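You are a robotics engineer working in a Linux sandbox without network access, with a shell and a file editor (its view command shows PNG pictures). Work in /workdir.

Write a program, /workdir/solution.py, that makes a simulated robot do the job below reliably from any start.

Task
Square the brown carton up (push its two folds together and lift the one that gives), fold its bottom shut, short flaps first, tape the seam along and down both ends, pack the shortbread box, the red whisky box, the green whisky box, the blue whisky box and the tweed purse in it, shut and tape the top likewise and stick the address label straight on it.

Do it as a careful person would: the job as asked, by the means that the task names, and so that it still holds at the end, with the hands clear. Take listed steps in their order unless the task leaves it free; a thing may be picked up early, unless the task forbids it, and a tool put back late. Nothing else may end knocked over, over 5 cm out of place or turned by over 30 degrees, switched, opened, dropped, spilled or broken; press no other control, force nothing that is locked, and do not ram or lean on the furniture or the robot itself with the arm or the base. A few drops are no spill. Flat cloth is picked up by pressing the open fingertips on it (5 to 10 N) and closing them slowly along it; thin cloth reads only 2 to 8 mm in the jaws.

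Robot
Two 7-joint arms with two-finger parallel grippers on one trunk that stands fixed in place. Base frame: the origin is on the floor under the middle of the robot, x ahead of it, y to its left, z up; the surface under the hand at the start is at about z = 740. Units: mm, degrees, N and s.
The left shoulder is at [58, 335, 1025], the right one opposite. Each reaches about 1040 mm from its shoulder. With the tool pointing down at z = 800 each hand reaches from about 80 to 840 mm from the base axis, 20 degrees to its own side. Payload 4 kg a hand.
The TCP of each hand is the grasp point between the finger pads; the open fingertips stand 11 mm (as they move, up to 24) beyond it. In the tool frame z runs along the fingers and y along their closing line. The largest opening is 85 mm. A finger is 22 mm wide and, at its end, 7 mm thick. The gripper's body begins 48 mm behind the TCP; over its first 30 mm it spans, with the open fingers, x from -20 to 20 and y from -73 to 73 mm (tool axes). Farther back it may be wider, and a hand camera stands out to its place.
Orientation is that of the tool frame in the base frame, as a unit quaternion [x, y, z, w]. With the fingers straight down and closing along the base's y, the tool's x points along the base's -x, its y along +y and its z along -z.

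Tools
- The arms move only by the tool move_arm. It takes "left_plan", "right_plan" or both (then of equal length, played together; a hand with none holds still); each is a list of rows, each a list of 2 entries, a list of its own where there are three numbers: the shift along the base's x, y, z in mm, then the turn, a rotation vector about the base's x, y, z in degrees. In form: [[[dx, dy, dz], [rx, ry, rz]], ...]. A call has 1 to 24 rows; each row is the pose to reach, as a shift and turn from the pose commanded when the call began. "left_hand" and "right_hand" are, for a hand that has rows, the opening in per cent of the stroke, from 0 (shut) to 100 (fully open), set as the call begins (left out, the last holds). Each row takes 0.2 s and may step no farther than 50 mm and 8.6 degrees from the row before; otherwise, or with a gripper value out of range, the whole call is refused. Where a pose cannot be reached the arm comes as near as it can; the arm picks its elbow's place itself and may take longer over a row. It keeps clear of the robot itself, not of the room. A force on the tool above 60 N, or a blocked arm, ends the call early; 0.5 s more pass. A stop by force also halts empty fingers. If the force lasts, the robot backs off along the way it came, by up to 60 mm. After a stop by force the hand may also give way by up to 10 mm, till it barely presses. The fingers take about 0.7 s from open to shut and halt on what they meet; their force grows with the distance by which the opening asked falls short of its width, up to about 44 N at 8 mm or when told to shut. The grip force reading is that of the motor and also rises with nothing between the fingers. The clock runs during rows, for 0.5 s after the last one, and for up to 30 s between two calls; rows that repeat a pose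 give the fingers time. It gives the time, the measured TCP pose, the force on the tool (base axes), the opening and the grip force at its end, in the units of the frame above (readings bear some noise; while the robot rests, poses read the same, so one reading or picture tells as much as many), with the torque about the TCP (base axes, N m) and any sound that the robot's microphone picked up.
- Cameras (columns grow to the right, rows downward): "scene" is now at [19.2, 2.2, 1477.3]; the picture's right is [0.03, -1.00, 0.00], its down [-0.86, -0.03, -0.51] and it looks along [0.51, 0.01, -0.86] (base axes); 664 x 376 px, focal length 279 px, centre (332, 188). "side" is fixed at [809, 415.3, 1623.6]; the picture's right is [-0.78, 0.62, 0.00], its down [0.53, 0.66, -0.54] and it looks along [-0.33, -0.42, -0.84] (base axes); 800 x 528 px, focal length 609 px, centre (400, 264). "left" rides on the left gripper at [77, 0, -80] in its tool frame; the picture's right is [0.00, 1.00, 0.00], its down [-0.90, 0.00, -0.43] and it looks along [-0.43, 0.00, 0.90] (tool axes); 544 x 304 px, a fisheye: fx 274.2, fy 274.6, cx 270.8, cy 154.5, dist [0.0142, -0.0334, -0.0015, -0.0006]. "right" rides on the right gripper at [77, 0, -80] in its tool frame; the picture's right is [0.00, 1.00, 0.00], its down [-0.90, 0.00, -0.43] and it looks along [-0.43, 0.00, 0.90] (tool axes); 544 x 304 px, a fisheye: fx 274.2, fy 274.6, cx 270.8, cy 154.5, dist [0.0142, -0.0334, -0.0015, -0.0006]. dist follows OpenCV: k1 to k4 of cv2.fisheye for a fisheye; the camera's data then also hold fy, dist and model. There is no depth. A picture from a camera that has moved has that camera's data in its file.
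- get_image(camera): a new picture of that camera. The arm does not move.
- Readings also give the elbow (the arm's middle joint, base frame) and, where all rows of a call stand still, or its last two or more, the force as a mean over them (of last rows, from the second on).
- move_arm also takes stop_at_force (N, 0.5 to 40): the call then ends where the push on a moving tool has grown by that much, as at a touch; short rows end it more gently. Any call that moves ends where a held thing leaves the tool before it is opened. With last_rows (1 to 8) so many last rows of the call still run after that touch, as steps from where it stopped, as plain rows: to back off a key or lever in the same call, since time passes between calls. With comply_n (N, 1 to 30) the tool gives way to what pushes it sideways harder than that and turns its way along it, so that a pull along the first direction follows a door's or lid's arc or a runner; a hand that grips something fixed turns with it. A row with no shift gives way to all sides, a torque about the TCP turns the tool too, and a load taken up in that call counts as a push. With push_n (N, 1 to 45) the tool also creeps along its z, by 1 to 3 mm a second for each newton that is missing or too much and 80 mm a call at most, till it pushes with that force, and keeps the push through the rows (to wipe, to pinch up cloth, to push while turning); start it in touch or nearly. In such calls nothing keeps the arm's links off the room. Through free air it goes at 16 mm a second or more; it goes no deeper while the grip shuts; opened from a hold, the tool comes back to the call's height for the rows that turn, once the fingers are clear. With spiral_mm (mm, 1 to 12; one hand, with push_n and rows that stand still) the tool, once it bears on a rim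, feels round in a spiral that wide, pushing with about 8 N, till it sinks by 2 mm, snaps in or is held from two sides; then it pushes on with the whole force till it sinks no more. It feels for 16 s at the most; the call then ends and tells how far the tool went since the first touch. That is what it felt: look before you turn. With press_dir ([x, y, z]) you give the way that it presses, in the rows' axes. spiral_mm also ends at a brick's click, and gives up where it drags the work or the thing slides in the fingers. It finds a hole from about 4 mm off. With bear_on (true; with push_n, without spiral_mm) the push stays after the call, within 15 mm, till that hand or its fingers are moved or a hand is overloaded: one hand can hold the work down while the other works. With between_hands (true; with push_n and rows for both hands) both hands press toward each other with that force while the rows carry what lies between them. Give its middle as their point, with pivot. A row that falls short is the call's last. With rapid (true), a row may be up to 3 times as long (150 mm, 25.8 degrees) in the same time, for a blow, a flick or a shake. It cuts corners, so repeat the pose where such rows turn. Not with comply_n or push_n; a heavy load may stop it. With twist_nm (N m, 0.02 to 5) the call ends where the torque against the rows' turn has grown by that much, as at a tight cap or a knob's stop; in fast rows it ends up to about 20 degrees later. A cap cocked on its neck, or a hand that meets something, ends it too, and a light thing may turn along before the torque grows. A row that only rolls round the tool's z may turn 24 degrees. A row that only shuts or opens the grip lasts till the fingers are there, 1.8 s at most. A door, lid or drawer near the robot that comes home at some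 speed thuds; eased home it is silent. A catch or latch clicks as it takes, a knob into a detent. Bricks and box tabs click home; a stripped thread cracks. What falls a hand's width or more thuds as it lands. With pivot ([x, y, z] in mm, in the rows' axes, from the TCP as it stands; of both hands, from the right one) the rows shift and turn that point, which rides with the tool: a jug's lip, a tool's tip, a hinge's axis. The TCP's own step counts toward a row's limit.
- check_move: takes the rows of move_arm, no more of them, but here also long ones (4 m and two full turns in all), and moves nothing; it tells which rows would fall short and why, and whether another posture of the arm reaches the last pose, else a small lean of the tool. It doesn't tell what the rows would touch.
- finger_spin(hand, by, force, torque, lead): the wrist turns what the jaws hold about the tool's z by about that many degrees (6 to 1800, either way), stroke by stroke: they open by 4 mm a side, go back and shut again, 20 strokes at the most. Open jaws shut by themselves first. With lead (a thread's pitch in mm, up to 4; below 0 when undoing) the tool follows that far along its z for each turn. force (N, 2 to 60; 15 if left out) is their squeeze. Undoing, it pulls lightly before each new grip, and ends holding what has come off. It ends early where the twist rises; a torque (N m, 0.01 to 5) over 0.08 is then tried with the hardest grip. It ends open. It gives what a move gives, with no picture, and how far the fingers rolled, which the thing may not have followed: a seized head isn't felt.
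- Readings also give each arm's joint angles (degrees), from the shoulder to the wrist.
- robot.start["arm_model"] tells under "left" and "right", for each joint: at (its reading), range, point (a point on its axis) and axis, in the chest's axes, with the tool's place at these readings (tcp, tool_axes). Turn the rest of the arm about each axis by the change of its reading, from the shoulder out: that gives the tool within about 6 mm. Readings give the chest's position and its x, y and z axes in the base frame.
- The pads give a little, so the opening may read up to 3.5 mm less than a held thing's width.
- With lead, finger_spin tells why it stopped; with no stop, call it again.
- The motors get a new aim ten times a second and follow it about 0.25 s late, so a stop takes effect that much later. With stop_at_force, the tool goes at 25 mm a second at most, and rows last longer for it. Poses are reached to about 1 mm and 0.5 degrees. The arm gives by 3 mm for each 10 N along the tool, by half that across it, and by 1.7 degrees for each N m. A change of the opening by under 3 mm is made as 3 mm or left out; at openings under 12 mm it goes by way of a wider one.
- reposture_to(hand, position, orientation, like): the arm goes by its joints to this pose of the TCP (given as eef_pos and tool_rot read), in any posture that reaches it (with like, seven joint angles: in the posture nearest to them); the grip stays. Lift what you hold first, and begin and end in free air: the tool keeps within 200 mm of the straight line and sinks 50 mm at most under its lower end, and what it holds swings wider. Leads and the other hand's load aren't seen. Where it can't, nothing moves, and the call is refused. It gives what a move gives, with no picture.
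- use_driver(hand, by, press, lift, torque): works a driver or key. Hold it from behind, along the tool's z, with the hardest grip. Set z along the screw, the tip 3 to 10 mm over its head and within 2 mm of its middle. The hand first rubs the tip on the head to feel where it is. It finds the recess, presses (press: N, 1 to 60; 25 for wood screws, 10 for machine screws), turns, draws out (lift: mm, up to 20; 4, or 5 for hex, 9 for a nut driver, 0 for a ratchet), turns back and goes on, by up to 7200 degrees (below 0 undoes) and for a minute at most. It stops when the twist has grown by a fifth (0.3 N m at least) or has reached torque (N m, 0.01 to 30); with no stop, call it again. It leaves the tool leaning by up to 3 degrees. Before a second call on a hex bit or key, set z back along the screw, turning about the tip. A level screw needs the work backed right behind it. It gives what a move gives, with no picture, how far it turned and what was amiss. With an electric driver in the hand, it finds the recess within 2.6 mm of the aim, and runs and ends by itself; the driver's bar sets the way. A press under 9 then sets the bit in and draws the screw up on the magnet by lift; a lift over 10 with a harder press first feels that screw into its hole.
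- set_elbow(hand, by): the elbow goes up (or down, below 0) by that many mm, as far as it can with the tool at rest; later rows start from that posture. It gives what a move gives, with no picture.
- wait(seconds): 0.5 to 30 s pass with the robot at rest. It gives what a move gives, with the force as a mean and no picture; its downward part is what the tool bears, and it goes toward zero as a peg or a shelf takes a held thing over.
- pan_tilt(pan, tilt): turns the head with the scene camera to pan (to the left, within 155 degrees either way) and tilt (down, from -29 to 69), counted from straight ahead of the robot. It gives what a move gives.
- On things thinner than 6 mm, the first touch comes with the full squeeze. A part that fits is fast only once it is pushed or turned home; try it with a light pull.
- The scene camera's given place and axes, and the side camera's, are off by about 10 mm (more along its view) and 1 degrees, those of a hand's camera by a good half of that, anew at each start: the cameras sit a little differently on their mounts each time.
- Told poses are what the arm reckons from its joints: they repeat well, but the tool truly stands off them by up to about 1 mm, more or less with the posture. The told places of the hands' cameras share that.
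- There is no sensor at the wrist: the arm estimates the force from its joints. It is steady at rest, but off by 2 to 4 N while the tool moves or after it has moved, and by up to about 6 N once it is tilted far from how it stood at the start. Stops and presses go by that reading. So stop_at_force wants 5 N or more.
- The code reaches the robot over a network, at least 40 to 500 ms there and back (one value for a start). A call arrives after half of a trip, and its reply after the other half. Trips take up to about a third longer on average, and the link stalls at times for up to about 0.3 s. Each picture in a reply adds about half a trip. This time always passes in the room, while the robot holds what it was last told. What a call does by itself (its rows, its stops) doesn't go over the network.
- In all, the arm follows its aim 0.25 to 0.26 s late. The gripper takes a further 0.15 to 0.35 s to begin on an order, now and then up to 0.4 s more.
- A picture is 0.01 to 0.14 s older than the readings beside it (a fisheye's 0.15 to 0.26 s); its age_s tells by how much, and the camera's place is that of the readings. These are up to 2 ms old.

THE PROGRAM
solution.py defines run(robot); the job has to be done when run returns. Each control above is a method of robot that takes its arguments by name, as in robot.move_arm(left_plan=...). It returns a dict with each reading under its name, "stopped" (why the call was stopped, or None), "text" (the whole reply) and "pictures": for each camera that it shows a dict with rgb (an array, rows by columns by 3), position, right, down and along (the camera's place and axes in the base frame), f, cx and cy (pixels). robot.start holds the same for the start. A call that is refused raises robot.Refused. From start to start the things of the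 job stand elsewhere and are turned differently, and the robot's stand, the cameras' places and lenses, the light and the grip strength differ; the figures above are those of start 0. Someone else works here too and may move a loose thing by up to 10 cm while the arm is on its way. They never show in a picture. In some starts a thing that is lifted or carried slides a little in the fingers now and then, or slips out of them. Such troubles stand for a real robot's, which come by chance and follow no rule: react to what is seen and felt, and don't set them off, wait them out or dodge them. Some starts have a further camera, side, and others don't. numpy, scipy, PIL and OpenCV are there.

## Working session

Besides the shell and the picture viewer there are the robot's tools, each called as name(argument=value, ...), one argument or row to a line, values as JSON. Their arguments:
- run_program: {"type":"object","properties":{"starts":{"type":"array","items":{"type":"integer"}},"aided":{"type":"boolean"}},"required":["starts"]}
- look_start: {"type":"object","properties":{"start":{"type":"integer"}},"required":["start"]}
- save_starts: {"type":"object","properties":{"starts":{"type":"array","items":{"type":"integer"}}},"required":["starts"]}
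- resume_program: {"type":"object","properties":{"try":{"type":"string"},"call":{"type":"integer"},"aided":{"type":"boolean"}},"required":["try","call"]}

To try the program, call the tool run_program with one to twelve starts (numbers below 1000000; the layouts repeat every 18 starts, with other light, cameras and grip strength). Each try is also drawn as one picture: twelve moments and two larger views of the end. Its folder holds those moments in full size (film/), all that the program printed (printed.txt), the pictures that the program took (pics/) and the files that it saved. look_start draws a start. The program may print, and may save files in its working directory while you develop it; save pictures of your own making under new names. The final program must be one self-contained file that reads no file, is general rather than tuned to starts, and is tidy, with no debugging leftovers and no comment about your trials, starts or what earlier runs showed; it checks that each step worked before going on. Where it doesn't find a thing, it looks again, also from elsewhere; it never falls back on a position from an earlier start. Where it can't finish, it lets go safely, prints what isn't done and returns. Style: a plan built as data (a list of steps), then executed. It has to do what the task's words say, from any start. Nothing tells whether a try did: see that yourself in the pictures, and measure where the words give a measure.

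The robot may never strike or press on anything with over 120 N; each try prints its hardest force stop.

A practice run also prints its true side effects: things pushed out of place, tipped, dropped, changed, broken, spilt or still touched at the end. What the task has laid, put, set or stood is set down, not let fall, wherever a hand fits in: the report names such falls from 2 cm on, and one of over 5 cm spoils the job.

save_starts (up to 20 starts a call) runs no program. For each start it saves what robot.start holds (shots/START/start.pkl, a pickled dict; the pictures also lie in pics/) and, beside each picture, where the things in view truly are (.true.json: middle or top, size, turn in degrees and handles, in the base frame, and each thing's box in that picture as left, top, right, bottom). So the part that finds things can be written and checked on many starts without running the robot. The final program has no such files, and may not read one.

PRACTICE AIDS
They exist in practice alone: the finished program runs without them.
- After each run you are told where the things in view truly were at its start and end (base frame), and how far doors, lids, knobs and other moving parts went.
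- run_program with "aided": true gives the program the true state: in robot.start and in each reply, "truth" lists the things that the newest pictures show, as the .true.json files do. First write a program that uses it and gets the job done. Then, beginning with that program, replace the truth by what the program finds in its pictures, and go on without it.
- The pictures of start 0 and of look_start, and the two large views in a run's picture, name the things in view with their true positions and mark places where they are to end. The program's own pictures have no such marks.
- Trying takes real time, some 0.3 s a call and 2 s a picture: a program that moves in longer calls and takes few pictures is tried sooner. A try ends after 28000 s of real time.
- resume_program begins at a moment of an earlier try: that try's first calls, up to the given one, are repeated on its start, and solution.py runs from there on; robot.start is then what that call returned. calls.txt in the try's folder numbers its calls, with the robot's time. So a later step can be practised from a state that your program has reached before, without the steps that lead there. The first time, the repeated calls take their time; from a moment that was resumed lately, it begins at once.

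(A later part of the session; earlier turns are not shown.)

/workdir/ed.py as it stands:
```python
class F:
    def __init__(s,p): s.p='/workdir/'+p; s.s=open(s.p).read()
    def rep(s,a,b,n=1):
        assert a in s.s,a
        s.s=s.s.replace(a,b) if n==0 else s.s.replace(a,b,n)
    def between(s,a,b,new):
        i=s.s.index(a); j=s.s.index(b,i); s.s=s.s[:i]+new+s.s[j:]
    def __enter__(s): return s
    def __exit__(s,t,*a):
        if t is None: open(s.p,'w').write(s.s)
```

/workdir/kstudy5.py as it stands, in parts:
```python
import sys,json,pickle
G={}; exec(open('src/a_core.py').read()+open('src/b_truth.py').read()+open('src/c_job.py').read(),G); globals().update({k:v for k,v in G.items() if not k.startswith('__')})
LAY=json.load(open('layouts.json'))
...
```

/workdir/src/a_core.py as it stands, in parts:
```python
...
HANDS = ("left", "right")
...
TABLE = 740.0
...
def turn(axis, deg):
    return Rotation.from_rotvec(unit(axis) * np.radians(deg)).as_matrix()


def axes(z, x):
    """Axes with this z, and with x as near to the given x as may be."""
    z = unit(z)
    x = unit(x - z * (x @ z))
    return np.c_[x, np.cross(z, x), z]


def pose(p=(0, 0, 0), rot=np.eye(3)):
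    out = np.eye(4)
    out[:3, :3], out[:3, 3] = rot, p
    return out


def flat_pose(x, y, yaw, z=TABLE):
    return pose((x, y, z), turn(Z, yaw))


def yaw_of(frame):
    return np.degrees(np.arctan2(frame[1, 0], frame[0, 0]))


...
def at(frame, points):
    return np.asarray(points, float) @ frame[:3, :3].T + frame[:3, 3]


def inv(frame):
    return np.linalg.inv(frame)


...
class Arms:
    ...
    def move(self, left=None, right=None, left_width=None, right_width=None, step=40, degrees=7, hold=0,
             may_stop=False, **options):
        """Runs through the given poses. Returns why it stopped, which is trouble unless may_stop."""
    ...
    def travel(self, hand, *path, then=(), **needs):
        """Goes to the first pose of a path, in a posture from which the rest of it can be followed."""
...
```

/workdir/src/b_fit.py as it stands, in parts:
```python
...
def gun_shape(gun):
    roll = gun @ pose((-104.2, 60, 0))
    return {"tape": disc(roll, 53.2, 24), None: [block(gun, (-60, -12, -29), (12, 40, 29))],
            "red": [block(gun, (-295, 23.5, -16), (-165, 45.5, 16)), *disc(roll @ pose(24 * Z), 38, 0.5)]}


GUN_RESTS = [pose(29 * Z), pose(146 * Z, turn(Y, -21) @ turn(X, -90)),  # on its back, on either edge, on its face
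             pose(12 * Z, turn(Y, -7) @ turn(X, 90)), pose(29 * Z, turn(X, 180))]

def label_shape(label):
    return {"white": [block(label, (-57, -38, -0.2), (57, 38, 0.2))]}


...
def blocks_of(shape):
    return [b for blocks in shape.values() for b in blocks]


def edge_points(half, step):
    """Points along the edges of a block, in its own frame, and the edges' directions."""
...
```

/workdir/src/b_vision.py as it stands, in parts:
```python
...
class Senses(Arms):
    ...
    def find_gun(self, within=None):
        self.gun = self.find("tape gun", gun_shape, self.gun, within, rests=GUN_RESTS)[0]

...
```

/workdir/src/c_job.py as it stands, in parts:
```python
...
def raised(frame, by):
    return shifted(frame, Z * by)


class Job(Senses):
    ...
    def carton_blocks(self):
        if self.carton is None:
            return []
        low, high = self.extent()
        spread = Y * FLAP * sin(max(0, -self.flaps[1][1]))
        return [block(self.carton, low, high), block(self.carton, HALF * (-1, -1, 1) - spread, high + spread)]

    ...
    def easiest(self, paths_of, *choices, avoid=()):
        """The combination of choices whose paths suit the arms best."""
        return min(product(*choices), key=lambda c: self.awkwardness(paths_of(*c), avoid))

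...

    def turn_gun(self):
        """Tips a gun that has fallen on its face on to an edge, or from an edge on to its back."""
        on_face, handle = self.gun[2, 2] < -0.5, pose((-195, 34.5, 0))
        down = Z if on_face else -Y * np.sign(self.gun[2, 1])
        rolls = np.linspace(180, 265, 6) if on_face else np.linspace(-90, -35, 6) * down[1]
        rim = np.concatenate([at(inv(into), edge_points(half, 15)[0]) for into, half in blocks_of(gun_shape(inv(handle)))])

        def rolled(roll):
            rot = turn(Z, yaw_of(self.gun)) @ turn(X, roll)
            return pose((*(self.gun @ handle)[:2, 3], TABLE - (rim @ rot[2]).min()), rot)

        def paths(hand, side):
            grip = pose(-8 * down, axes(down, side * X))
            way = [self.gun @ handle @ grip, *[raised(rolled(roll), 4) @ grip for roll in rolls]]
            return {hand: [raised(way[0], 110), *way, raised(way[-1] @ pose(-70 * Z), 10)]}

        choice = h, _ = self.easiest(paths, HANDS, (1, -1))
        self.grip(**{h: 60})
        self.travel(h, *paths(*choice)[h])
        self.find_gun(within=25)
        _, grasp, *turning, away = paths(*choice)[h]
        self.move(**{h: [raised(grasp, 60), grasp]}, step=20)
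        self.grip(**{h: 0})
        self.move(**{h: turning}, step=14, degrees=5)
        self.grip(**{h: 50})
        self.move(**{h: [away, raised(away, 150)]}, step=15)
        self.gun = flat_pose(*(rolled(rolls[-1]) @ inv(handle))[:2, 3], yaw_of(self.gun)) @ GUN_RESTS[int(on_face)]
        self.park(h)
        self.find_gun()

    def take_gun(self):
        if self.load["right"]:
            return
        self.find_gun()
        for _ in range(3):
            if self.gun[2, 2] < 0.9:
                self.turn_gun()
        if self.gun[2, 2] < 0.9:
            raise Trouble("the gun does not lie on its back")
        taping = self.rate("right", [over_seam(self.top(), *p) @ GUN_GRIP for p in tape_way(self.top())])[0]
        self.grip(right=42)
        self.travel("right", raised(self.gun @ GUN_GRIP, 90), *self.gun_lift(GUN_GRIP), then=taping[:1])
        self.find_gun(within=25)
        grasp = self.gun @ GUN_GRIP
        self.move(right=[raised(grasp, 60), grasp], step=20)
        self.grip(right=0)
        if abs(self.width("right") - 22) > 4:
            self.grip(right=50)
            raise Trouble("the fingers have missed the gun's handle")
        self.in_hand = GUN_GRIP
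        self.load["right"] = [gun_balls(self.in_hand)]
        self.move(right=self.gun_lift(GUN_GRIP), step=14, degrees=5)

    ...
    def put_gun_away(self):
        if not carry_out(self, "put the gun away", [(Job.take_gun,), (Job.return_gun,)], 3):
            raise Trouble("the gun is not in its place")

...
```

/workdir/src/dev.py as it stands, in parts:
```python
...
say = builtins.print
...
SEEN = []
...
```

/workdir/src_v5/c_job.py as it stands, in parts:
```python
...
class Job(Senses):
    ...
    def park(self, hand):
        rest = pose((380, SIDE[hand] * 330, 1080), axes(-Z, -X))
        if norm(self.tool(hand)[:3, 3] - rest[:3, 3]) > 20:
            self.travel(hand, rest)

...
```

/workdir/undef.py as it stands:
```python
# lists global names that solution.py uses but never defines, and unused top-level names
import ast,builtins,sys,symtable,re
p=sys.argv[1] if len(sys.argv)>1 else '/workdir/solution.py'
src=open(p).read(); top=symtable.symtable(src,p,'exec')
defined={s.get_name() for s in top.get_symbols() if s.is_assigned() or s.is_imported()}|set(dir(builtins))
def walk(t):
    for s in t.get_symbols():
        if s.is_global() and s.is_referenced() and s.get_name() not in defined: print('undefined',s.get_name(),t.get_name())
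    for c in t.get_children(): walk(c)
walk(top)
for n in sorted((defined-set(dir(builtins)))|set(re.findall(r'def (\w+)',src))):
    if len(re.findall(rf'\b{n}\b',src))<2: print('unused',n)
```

```bash
cd /workdir
python - <<'E'
from ed import F
with F('src/c_job.py') as f:
    f.between('''    def turn_gun(self):''','''    def take_gun''','''    def tip_gun(self, *angles):
        """Rolls the gun about its handle by one of these angles, and lets it settle on its next side."""
        handle, start = pose((-195, 34.5, 0)), 90 * round(np.arctan2(*self.gun[2, 1:3]) * 2 / np.pi)
        rim = np.concatenate([at(inv(into), edge_points(half, 15)[0]) for into, half in blocks_of(gun_shape(inv(handle)))])
        down = -turn(X, start)[2]

        def rolled(roll):
            rot = turn(Z, yaw_of(self.gun)) @ turn(X, start + roll)
            return pose((*(self.gun @ handle)[:2, 3], TABLE + 4 - (rim @ rot[2]).min()), rot)

        def paths(hand, side, angle):
            grip = pose(-8 * down, axes(down, side * X))
            way = [self.gun @ handle @ grip, *[rolled(roll) @ grip for roll in np.linspace(0, angle, 6)]]
            return {hand: [raised(way[0], 110), *way, raised(way[-1] @ pose(-70 * Z), 10)]}

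        choice = h, _, angle = self.easiest(paths, HANDS, (1, -1), angles, avoid=self.carton_blocks())
        self.grip(**{h: 60})
        self.travel(h, *paths(*choice)[h])
        self.find_gun(within=25)
        _, grasp, *turning, away = paths(*choice)[h]
        self.move(**{h: [raised(grasp, 60), grasp]}, step=20)
        self.grip(**{h: 0})
        self.move(**{h: turning}, step=14, degrees=5)
        self.grip(**{h: 50})
        self.move(**{h: [away, raised(away, 150)]}, step=15)
        x, y = (rolled(angle) @ inv(handle))[:2, 3]
        self.gun = flat_pose(x, y, yaw_of(self.gun)) @ GUN_RESTS[round((start + angle) / 90) % 4]
        self.park(h)
        self.find_gun()

''')
    f.rep('''            if self.gun[2, 2] < 0.9:
                self.turn_gun()
''','''            if self.gun[2, 2] < -0.5:
                self.tip_gun(85, -85)
            elif self.gun[2, 2] < 0.5:
                self.tip_gun(-55 * np.sign(self.gun[2, 1]))
''')
    f.rep("        if self.gun[2, 2] < 0.9:\n","        if self.gun[2, 2] < 0.5:\n")
with F('src/b_fit.py') as f:
    f.between("GUN_RESTS =","\n\ndef label_shape",'''GUN_RESTS = [pose(29 * Z), pose(12 * Z, turn(Y, -7) @ turn(X, 90)),  # on its back, an edge, its face, the other edge
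             pose(29 * Z, turn(X, 180)), pose(146 * Z, turn(Y, -21) @ turn(X, 270))]
''')
E
cat > pre1.py <<'E'
job.gun_home = job.gun.copy(); job.gun_spot = job.room @ flat_pose(400, -260, 20, 29)
def show(): say('gun', job.robot.n, job.gun[:3, 3], job.gun[2, :3], round(yaw_of(job.gun)), [(t['centre'], t['yaw'], t['tilt']) for c, r in SEEN for t in r.get('truth', []) if t['name'] == 'red tape gun'][:1])
job.put_gun_away(); job.park(*HANDS); job.find_gun(); show()
for a in (-85, -55, 85, 55):
    job.tip_gun(a); show()
E
python mk.py 63.5:bottomup stop=bottomup pre=/workdir/pre1.py; python undef.py | grep -v LOG
```

```text
resume 063_start5 75
undefined self top
unused __getattr__
unused _easiest
unused optimize
unused os
```

resume_program(
  try="063_start5",
  call=75,
  aided=true,
)

```text
start 5: the program crashed; ended at 249 s after 28 calls; force stops 0; side effects: none; picture: runs/066_start5/film.png
truly, at the start (base frame, mm): brown carton middle [451.0, 76.0, 742.0], turned -94.0 degrees; shortbread box middle [559.0, 239.0, 758.0], turned -25.0 degrees; brown carton inside top [407.0, 79.0, 818.0], turned -94.0 degrees; whisky box middle [352.0, 294.0, 758.0], turned -94.0 degrees; whisky box middle [422.0, 289.0, 758.0], turned -92.0 degrees; whisky box middle [638.0, 70.0, 758.0], turned -131.0 degrees; tweed purse middle [674.0, 221.0, 752.0], turned -114.0 degrees; address label middle [675.0, -300.0, 815.0], turned -94.0 degrees; blue connector middle [497.0, 423.0, 748.0], turned 176.0 degrees; red connector middle [447.0, 426.0, 748.0], turned 176.0 degrees; white connector middle [398.0, 430.0, 748.0], turned 176.0 degrees; yellow connector middle [350.0, 433.0, 748.0], turned 176.0 degrees; brown carton back wall middle [441.0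, -73.0, 751.0], turned to 178.0 degrees (shut 90.0, open 0.0); brown carton right wall middle [438.0, -109.0, 744.0], turned to 2.0 degrees (shut 90.0, open 0.0); brown carton back top flap middle [529.0, -80.0, 751.0], turned to 0.0 degrees (shut 90.0, open 0.0); red tape gun middle [456.0, -265.0, 769.0], turned -4.0 degrees
truly, at the end (base frame, mm): brown carton middle [450.0, 66.0, 742.0], turned -94.0 degrees; shortbread box middle [559.0, 240.0, 758.0], turned -25.0 degrees; brown carton inside top [405.0, 69.0, 818.0], turned -94.0 degrees; whisky box middle [352.0, 294.0, 758.0], turned -94.0 degrees; whisky box middle [422.0, 296.0, 758.0], turned -92.0 degrees; whisky box middle [638.0, 70.0, 758.0], turned -131.0 degrees; tweed purse middle [674.0, 221.0, 752.0], turned -114.0 degrees; address label middle [676.0, -300.0, 815.0], turned -94.0 degrees; oak stave middle [454.0, -405.0, 815.0], turned -4.0 degrees; oak stave middle [451.0, -442.0, 815.0], turned -4.0 degrees; oak stave middle [448.0, -479.0, 815.0], turned -4.0 degrees; oak stave middle [446.0, -515.0, 815.0], turned -4.0 degrees; oak stave middle [517.0, -409.0, 815.0], turned -4.0 degrees; oak stave middle [443.0, -552.0, 815.0], turned -4.0 degrees; oak stave middle [515.0, -446.0, 815.0], turned -4.0 degrees; oak stave middle [512.0, -483.0, 815.0], turned -4.0 degrees
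truly, parts that move: brown carton back wall turns from 90 (shut) to 0 (open) degrees: 178 at the start, 45 to 178 on the way, 88.2 at the end; brown carton right wall turns from 90 (shut) to 0 (open) degrees: 2 at the start, 2 to 135 on the way, 91.8 at the end; brown carton back top flap turns from 90 (shut) to 0 (open) degrees: 0 at the start, 0 to 0 on the way, 0 at the end; brown carton back bottom flap turns from 90 (shut) to 0 (open) degrees: 0 at the start, 0 to 0 on the way, 0 at the end; brown carton right bottom flap turns from 90 (shut) to 0 (open) degrees: -0 at the start, -0 to -0 on the way, 0 at the end; brown carton front bottom flap turns from 90 (shut) to 0 (open) degrees: 0 at the start, 0 to 0 on the way, 0 at the end; brown carton left bottom flap turns from 90 (shut) to 0 (open) degrees: 0 at the start, 0 to 0 on the way, 0 at the end; brown carton left wall turns from 90 (shut) to 0 (open) degrees: 2 at the start, 2 to 135 on the way, 91.8 at the end
gun 102 [ 641.9 -251.5  769. ] [0. 0. 1.] 18 []
Traceback (most recent call last):
  File "solution.py", line 1903, in run
    if CFG.get('pre'): exec(open(CFG['pre']).read(), {**globals(), 'job': job})
                       ~~~~^^^^^^^^^^^^^^^^^^^^^^^^^^^^^^^^^^^^^^^^^^^^^^^^^^^^
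  File "<string>", line 5, in <module>
  File "solution.py", line 1349, in tip_gun
    self.travel(h, *paths(*choice)[h])
    ~~~~~~~~~~~^^^^^^^^^^^^^^^^^^^^^^^
  File "solution.py", line 429, in travel
    raise Trouble(f"the {hand} arm finds no way")
<run_path>.Trouble: the right arm finds no way
```

```bash
cd /workdir && ls && wc -l src/*.py
```

```text
camu.py
chk.py
crop.py
dev.json
droop.py
ed.py
env.py
farviews.py
gs.py
jumps.py
k10.py
k11.py
k9.py
kin.py
kstudy.py
kstudy10.py
kstudy11.py
kstudy2.py
kstudy3.py
kstudy4.py
kstudy5.py
kstudy6.py
kstudy7.py
kstudy8.py
kstudy9.py
lay.py
laydraw.py
layouts.json
lg.sh
lib0.py
looks.py
mk.py
mock.py
mock2.sh
mont.py
o.sh
pics
post.py
pre.py
pre1.py
replay.py
runs
shots
show.py
solution.py
src
src_v5
start0
survey_test.py
t1.py
t2.py
t3.py
t4.py
t5.py
t6.py
t6b.py
t7.py
t8.py
tab.py
tapetest.py
tri.py
undef.py
upgun.py
v
vis.py
walls.py
   442 src/a_core.py
   252 src/b_fit.py
   124 src/b_truth.py
   278 src/b_vision.py
   772 src/c_job.py
   166 src/dev.py
  2034 total
```

```bash
cd /workdir && cat mk.py && cat src/dev.py && cat pre1.py
```

```text
# mk.py [run:step[>from]] [stop=name] [k=json...]: builds solution.py for development
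import sys,json,glob,re,os
cfg={'gun':1,'goods':1,'loud':0,'flaps':'bt'}
open('/workdir/solution.py','w').write('def run(robot): print("BUILD FAILED")\n')
for a in sys.argv[1:]:
    if '=' in a:
        k,v=a.split('=',1)
        try: cfg[k]=json.loads(v)
        except Exception: cfg[k]=v
    else:
        run,step=a.split(':'); step,_,frm=step.partition('>'); run,_,st=run.partition('.'); d=glob.glob(f'/workdir/runs/{int(run):03d}_start{st or "*"}')[0]
        cfg['state']=f'{d}/st_{step}.pkl'; cfg['from']=frm or step
        cfg['call']=int(re.search(rf'== {step} (?:from )?call (\d+)',''.join(open(p).read() for p in (d+'/printed.txt',d+'/out.txt') if os.path.exists(p))).group(1))
        m=re.search(rf'== {step} (?:from )?call \d+ t=([\d.]+)',''.join(open(p).read() for p in (d+'/printed.txt',d+'/out.txt') if os.path.exists(p)))
        if m:
            C=[l.split() for l in open(d+'/calls.txt') if l[0].isdigit()]
            cfg['call']=int(min(C,key=lambda c:(abs(float(c[1])-float(m.group(1))),abs(int(c[0])-cfg['call'])))[0])
        print('resume',os.path.basename(d),cfg['call'])
json.dump(cfg,open('/workdir/dev.json','w'))
src=['a_core','b_fit','b_vision','c_job','dev']
open('/workdir/solution.py','w').write(''.join(open(f'/workdir/src/{f}.py').read() for f in src))
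compile(open('/workdir/solution.py').read(),'solution.py','exec')


import json, pickle, os, traceback
from scipy import optimize
np.set_printoptions(precision=1, suppress=True, linewidth=170)
import builtins
say = builtins.print
def print(*a, **k): builtins.print(*a, **{**k, 'flush': True}, file=sys.stdout if MOCK else OUT)
import sys
MOCK = False
OUT = open('out.txt', 'w')
CFG = json.load(open('/workdir/dev.json'))


class Counting:
    def __init__(s, robot, n): s.r, s.n, s.start, s.Refused = robot, n, robot.start, robot.Refused
    def __getattr__(s, k):
        def call(**kw):
            r = getattr(s.r, k)(**kw)
            s.n += 1; s.last = r
            return r
        return call


def tr(reply):
    out = []
    for t in reply.get('truth', []):
        n = t['name']
        if CFG.get('goods') and n[:3] in ('sho', 'whi', 'twe') and t['centre'][2] > 700 and 'conn' not in n: out.append(f"{n[0]}{t['centre']}y{t['yaw']:.0f}t{t['tilt']}")
        if CFG.get('label') and 'label' in n: out.append(f"{n[:3]}{t['centre']}y{t['yaw']:.0f}t{t['tilt']}s{t['size']}")
        if CFG.get('label'): continue
        if not (n.startswith('brown carton') or 'tape' in n): continue
        n = n.replace('brown carton', 'C').replace(' flap', '').replace('bottom', 'b').replace('top', 't')
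        if 'now' in t:
            if n[-1] in CFG.get('flaps', 'b') or 'wall' in n: out.append(f"{n[2].upper()}{n[-1] if 'wall' not in n else 'w'}{t['now']:.0f}")
        elif n == 'C': out.append(f"C{t['centre']}y{t['yaw']:.0f}t{t['tilt']}")
        elif n == 'C inside': pass
        elif 'gun' in n: out.append(f"G{t['centre']}y{t['yaw']:.0f}t{t['tilt']}") if CFG.get('gun') else None
        else: out.append(str(t))
    return ' '.join(sorted(out)).replace('.0', '').replace(', ', ',')


def ints(v): return ','.join(str(int(round(x))) for x in v)


def report(s):
    l = s.state
    ex = [t.split('; the commanded')[0] for t in l['text'].split('\n') if t and not t.startswith(('time', 'left_', 'right_', 'chest', 'head', 'stops so')) and 'joints allow' not in t]
    line = f"{s.robot.n} " + ' '.join(f"{h[0]}{ints(l[h + '_eef_pos'])} F{ints(l[h + '_ft_force'])} w{l[h + '_grip_width']:.0f}" for h in HANDS) + ' ' + tr(l)
    LOG.write(line + ' ' + str(ex or '') + ' q ' + ints(s.joints('left')) + ' ' + ints(s.joints('right')) + '\n'); LOG.flush()
    if ex and CFG.get('loud', 1): print(s.robot.n, [e[:110] for e in ex])


def snap(s, *cams):
    for c in cams:
        try: s.robot.get_image(camera=c)
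        except s.robot.Refused: pass


Arms.report = report
Arms.snap = snap
_rate = Arms.rate
def rate(s, hand, path, **kw):
    q, c = _rate(s, hand, path, **kw)
    QUIET or LOG.write(f'  rate {hand} {c[0]:.0f}\n')
    return q, c
Arms.rate = rate
_route = Arms.route
def route(s, hand, goal):
    r = _route(s, hand, goal)
    if r is None:
        for q in (s.joints(hand), goal):
            c, rad = arm_balls(hand, q, s.load[hand]); D = np.array([distance_to([b], c) - rad for b in OWN_BODY + s.obstacles()])
            LOG.write(f'  NOROUTE {hand} q {ints(q)} gap {s.clearance(hand, q):.0f} static {D.min():.0f} at {np.unravel_index(D.argmin(), D.shape)}\n'.replace('np.int64', ''))
    return r
Arms.route = route
_easiest = Job.easiest
def easiest(s, paths_of, *choices, avoid=()):
    global QUIET
    QUIET = True
    r = sorted((round(s.awkwardness(paths_of(*c), avoid)), c) for c in product(*choices))
    QUIET = False
    LOG.write('  easiest ' + ' '.join(f"{a}:{[round(v) if isinstance(v, (float, np.floating)) else v for v in c]}".replace(' ', '') for a, c in r[:9]) + '\n')
    return r[0][1]
Job.easiest = easiest
QUIET = False
SKIP = ('robot', 'state', 'obstacles', 'random')


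def true_pose(name, T, j):
    get = lambda n: [t for t in T if t['name'] == n]
    for c in get('brown carton')[:1]:
        if name == 'flat carton': return flat_pose(*c['centre'][:2], c['yaw'])
        if name == 'carton':
            old = j.carton; new = pose(old[:3, 3], turn(Z, wrap(c['yaw'] - yaw_of(old), 180) * (abs(old[2, 0]) < .5)) @ old[:3, :3])
            n = new[:3, 1] * np.sign(new[:3, 1] @ (old[:3, 3] - c['centre']))
            new[:2, 3] = (c['centre'] + n * 76.5 + new[:3, 0] * 75 * cos(j.corner))[:2]; return new
    for c in get('red tape gun')[:name == 'tape gun']: return flat_pose(*c['centre'][:2], c['yaw']) @ pose((142, -51, 29))
    for c in get('address label')[:name == 'label']: return flat_pose(*c['centre'][:2], c['yaw'] + 90, 815)
    if name in GOODS:
        for t in [t for t in T if t['name'] in name and norm(j.things[name][:3, 3] - t['centre']) < 40][:1]: return flat_pose(*t['centre'][:2], t['yaw'])


SEEN = []
_view = Senses.view
def view(s, camera, loaded=True):
    v = _view(s, camera, loaded)
    if not MOCK: SEEN.append((camera, s.robot.last)); del SEEN[:-3]
    return v
Senses.view = view
_look = Senses.look
def look(s, loaded=True):
    views = _look(s, loaded)
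    tag = [f.name for f in traceback.extract_stack()][-3:-1]
    pics = {c: {**r['pictures'][c], 'rgb': cv2.imencode('.png', r['pictures'][c]['rgb'])[1]} for c, r in SEEN}
    pickle.dump(dict(tag=tag, pics=pics, truth=[t for c, r in SEEN for t in r.get('truth', [])], state={k: v for k, v in s.state.items() if k != 'pictures'},
                     job={k: v for k, v in s.__dict__.items() if k not in SKIP}), open(f'look_{s.robot.n:04d}.pkl', 'wb'))
    return views
Senses.look = look
NOTES = []
def note(s, name, place, values, share, doubt):
    NOTES.append((share, place)); LOG.write(f'  fit {s.robot.n} {name} {ints(place[:3, 3])} y{yaw_of(place):.0f} v{ints(values[:9])} {100 * share:.0f}% d{doubt[:3]}\n')
Senses.note = note
_fhg = Senses.find_held_gun
def fhg(s):
    NOTES.clear(); _fhg(s); a, b = difference(GUN_GRIP, s.in_hand); print(f'held {a[0]:.0f},{a[2]:.0f},{b[1]:.0f}d {100 * max(n[0] for n in NOTES):.0f}%')
Senses.find_held_gun = fhg
_find = Senses.find
def find(s, name, shape_at, old, within, spread=(), rests=()):
    NOTES.clear(); was = old.copy()
    try: return _find(s, name, shape_at, old, within, spread, rests)
    finally:
        share, new = max(NOTES, key=lambda n: n[0]); T = true_pose(name, [t for c, r in SEEN for t in r.get('truth', [])], s)
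        off = lambda a, b: np.r_[(a - b)[:2, 3], wrap(difference(b, a)[1][2], 180)]
        e = off(new, new if T is None else T)
        if share < .62 or norm(e) > 4.5 or norm(off(new, was)) > 14: print(f'[{s.robot.n} {name} {100 * share:.0f}% by {ints(off(new, was))} err {ints(e)}]', end=' ')
Senses.find = find
NAMES = 'survey square bottomup short1 crease lengthwise long1 tape1 onside upright spread pack1 pack2 pack3 pack4 pack5 shut2 place2 tape2 place3 label gunback check3'.split()
assert len(NAMES) == len(PLAN)


def traced(f):
    def g(job, *a):
        LOG.write(f'-- {f.__name__} {job.robot.n}\n')
        try: f(job, *a)
        except Exception as e: print('!!', job.robot.n, [f'{x.name}:{x.lineno}' for x in traceback.extract_tb(e.__traceback__)][1:3], end=' '); raise
    return g


def run(robot):
    global LOG
    LOG = open('log.txt', 'w', buffering=1)
    cv2.setNumThreads(1)
    job = Job(Counting(robot, CFG.get('call', 0)))
    first = 0
    if CFG.get('state'):
        job.__dict__.update(pickle.load(open(CFG['state'], 'rb')))
        first = (NAMES + ['END']).index(CFG['from'])
    if CFG.get('pre'): exec(open(CFG['pre']).read(), {**globals(), 'job': job})
    for name, (step, *actions) in list(zip(NAMES + ['END'], PLAN + [('',)]))[first:]:
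        pickle.dump({k: v for k, v in job.__dict__.items() if k not in SKIP}, open(f'st_{name}.pkl', 'wb'))
        print(f'\n== {name} from call {job.robot.n} t={job.state["time"]:.1f}'); LOG.write(f'== {name} {job.robot.n}\n')
        if name == CFG.get('stop'): break
        if not carry_out(job, name, [(traced(f), *a) for f, *a in actions]):
            say('FAILED', name); job.snap('side', 'scene'); carry_out(job, 'let go', [(Job.let_go,)], 2); break
    if CFG.get('post'): exec(open(CFG['post']).read(), {**globals(), 'job': job})
job.gun_home = job.gun.copy(); job.gun_spot = job.room @ flat_pose(400, -260, 20, 29)
def show(): say('gun', job.robot.n, job.gun[:3, 3], job.gun[2, :3], round(yaw_of(job.gun)), [(t['centre'], t['yaw'], t['tilt']) for c, r in SEEN for t in r.get('truth', []) if t['name'] == 'red tape gun'][:1])
job.put_gun_away(); job.park(*HANDS); job.find_gun(); show()
for a in (-85, -55, 85, 55):
    job.tip_gun(a); show()
```

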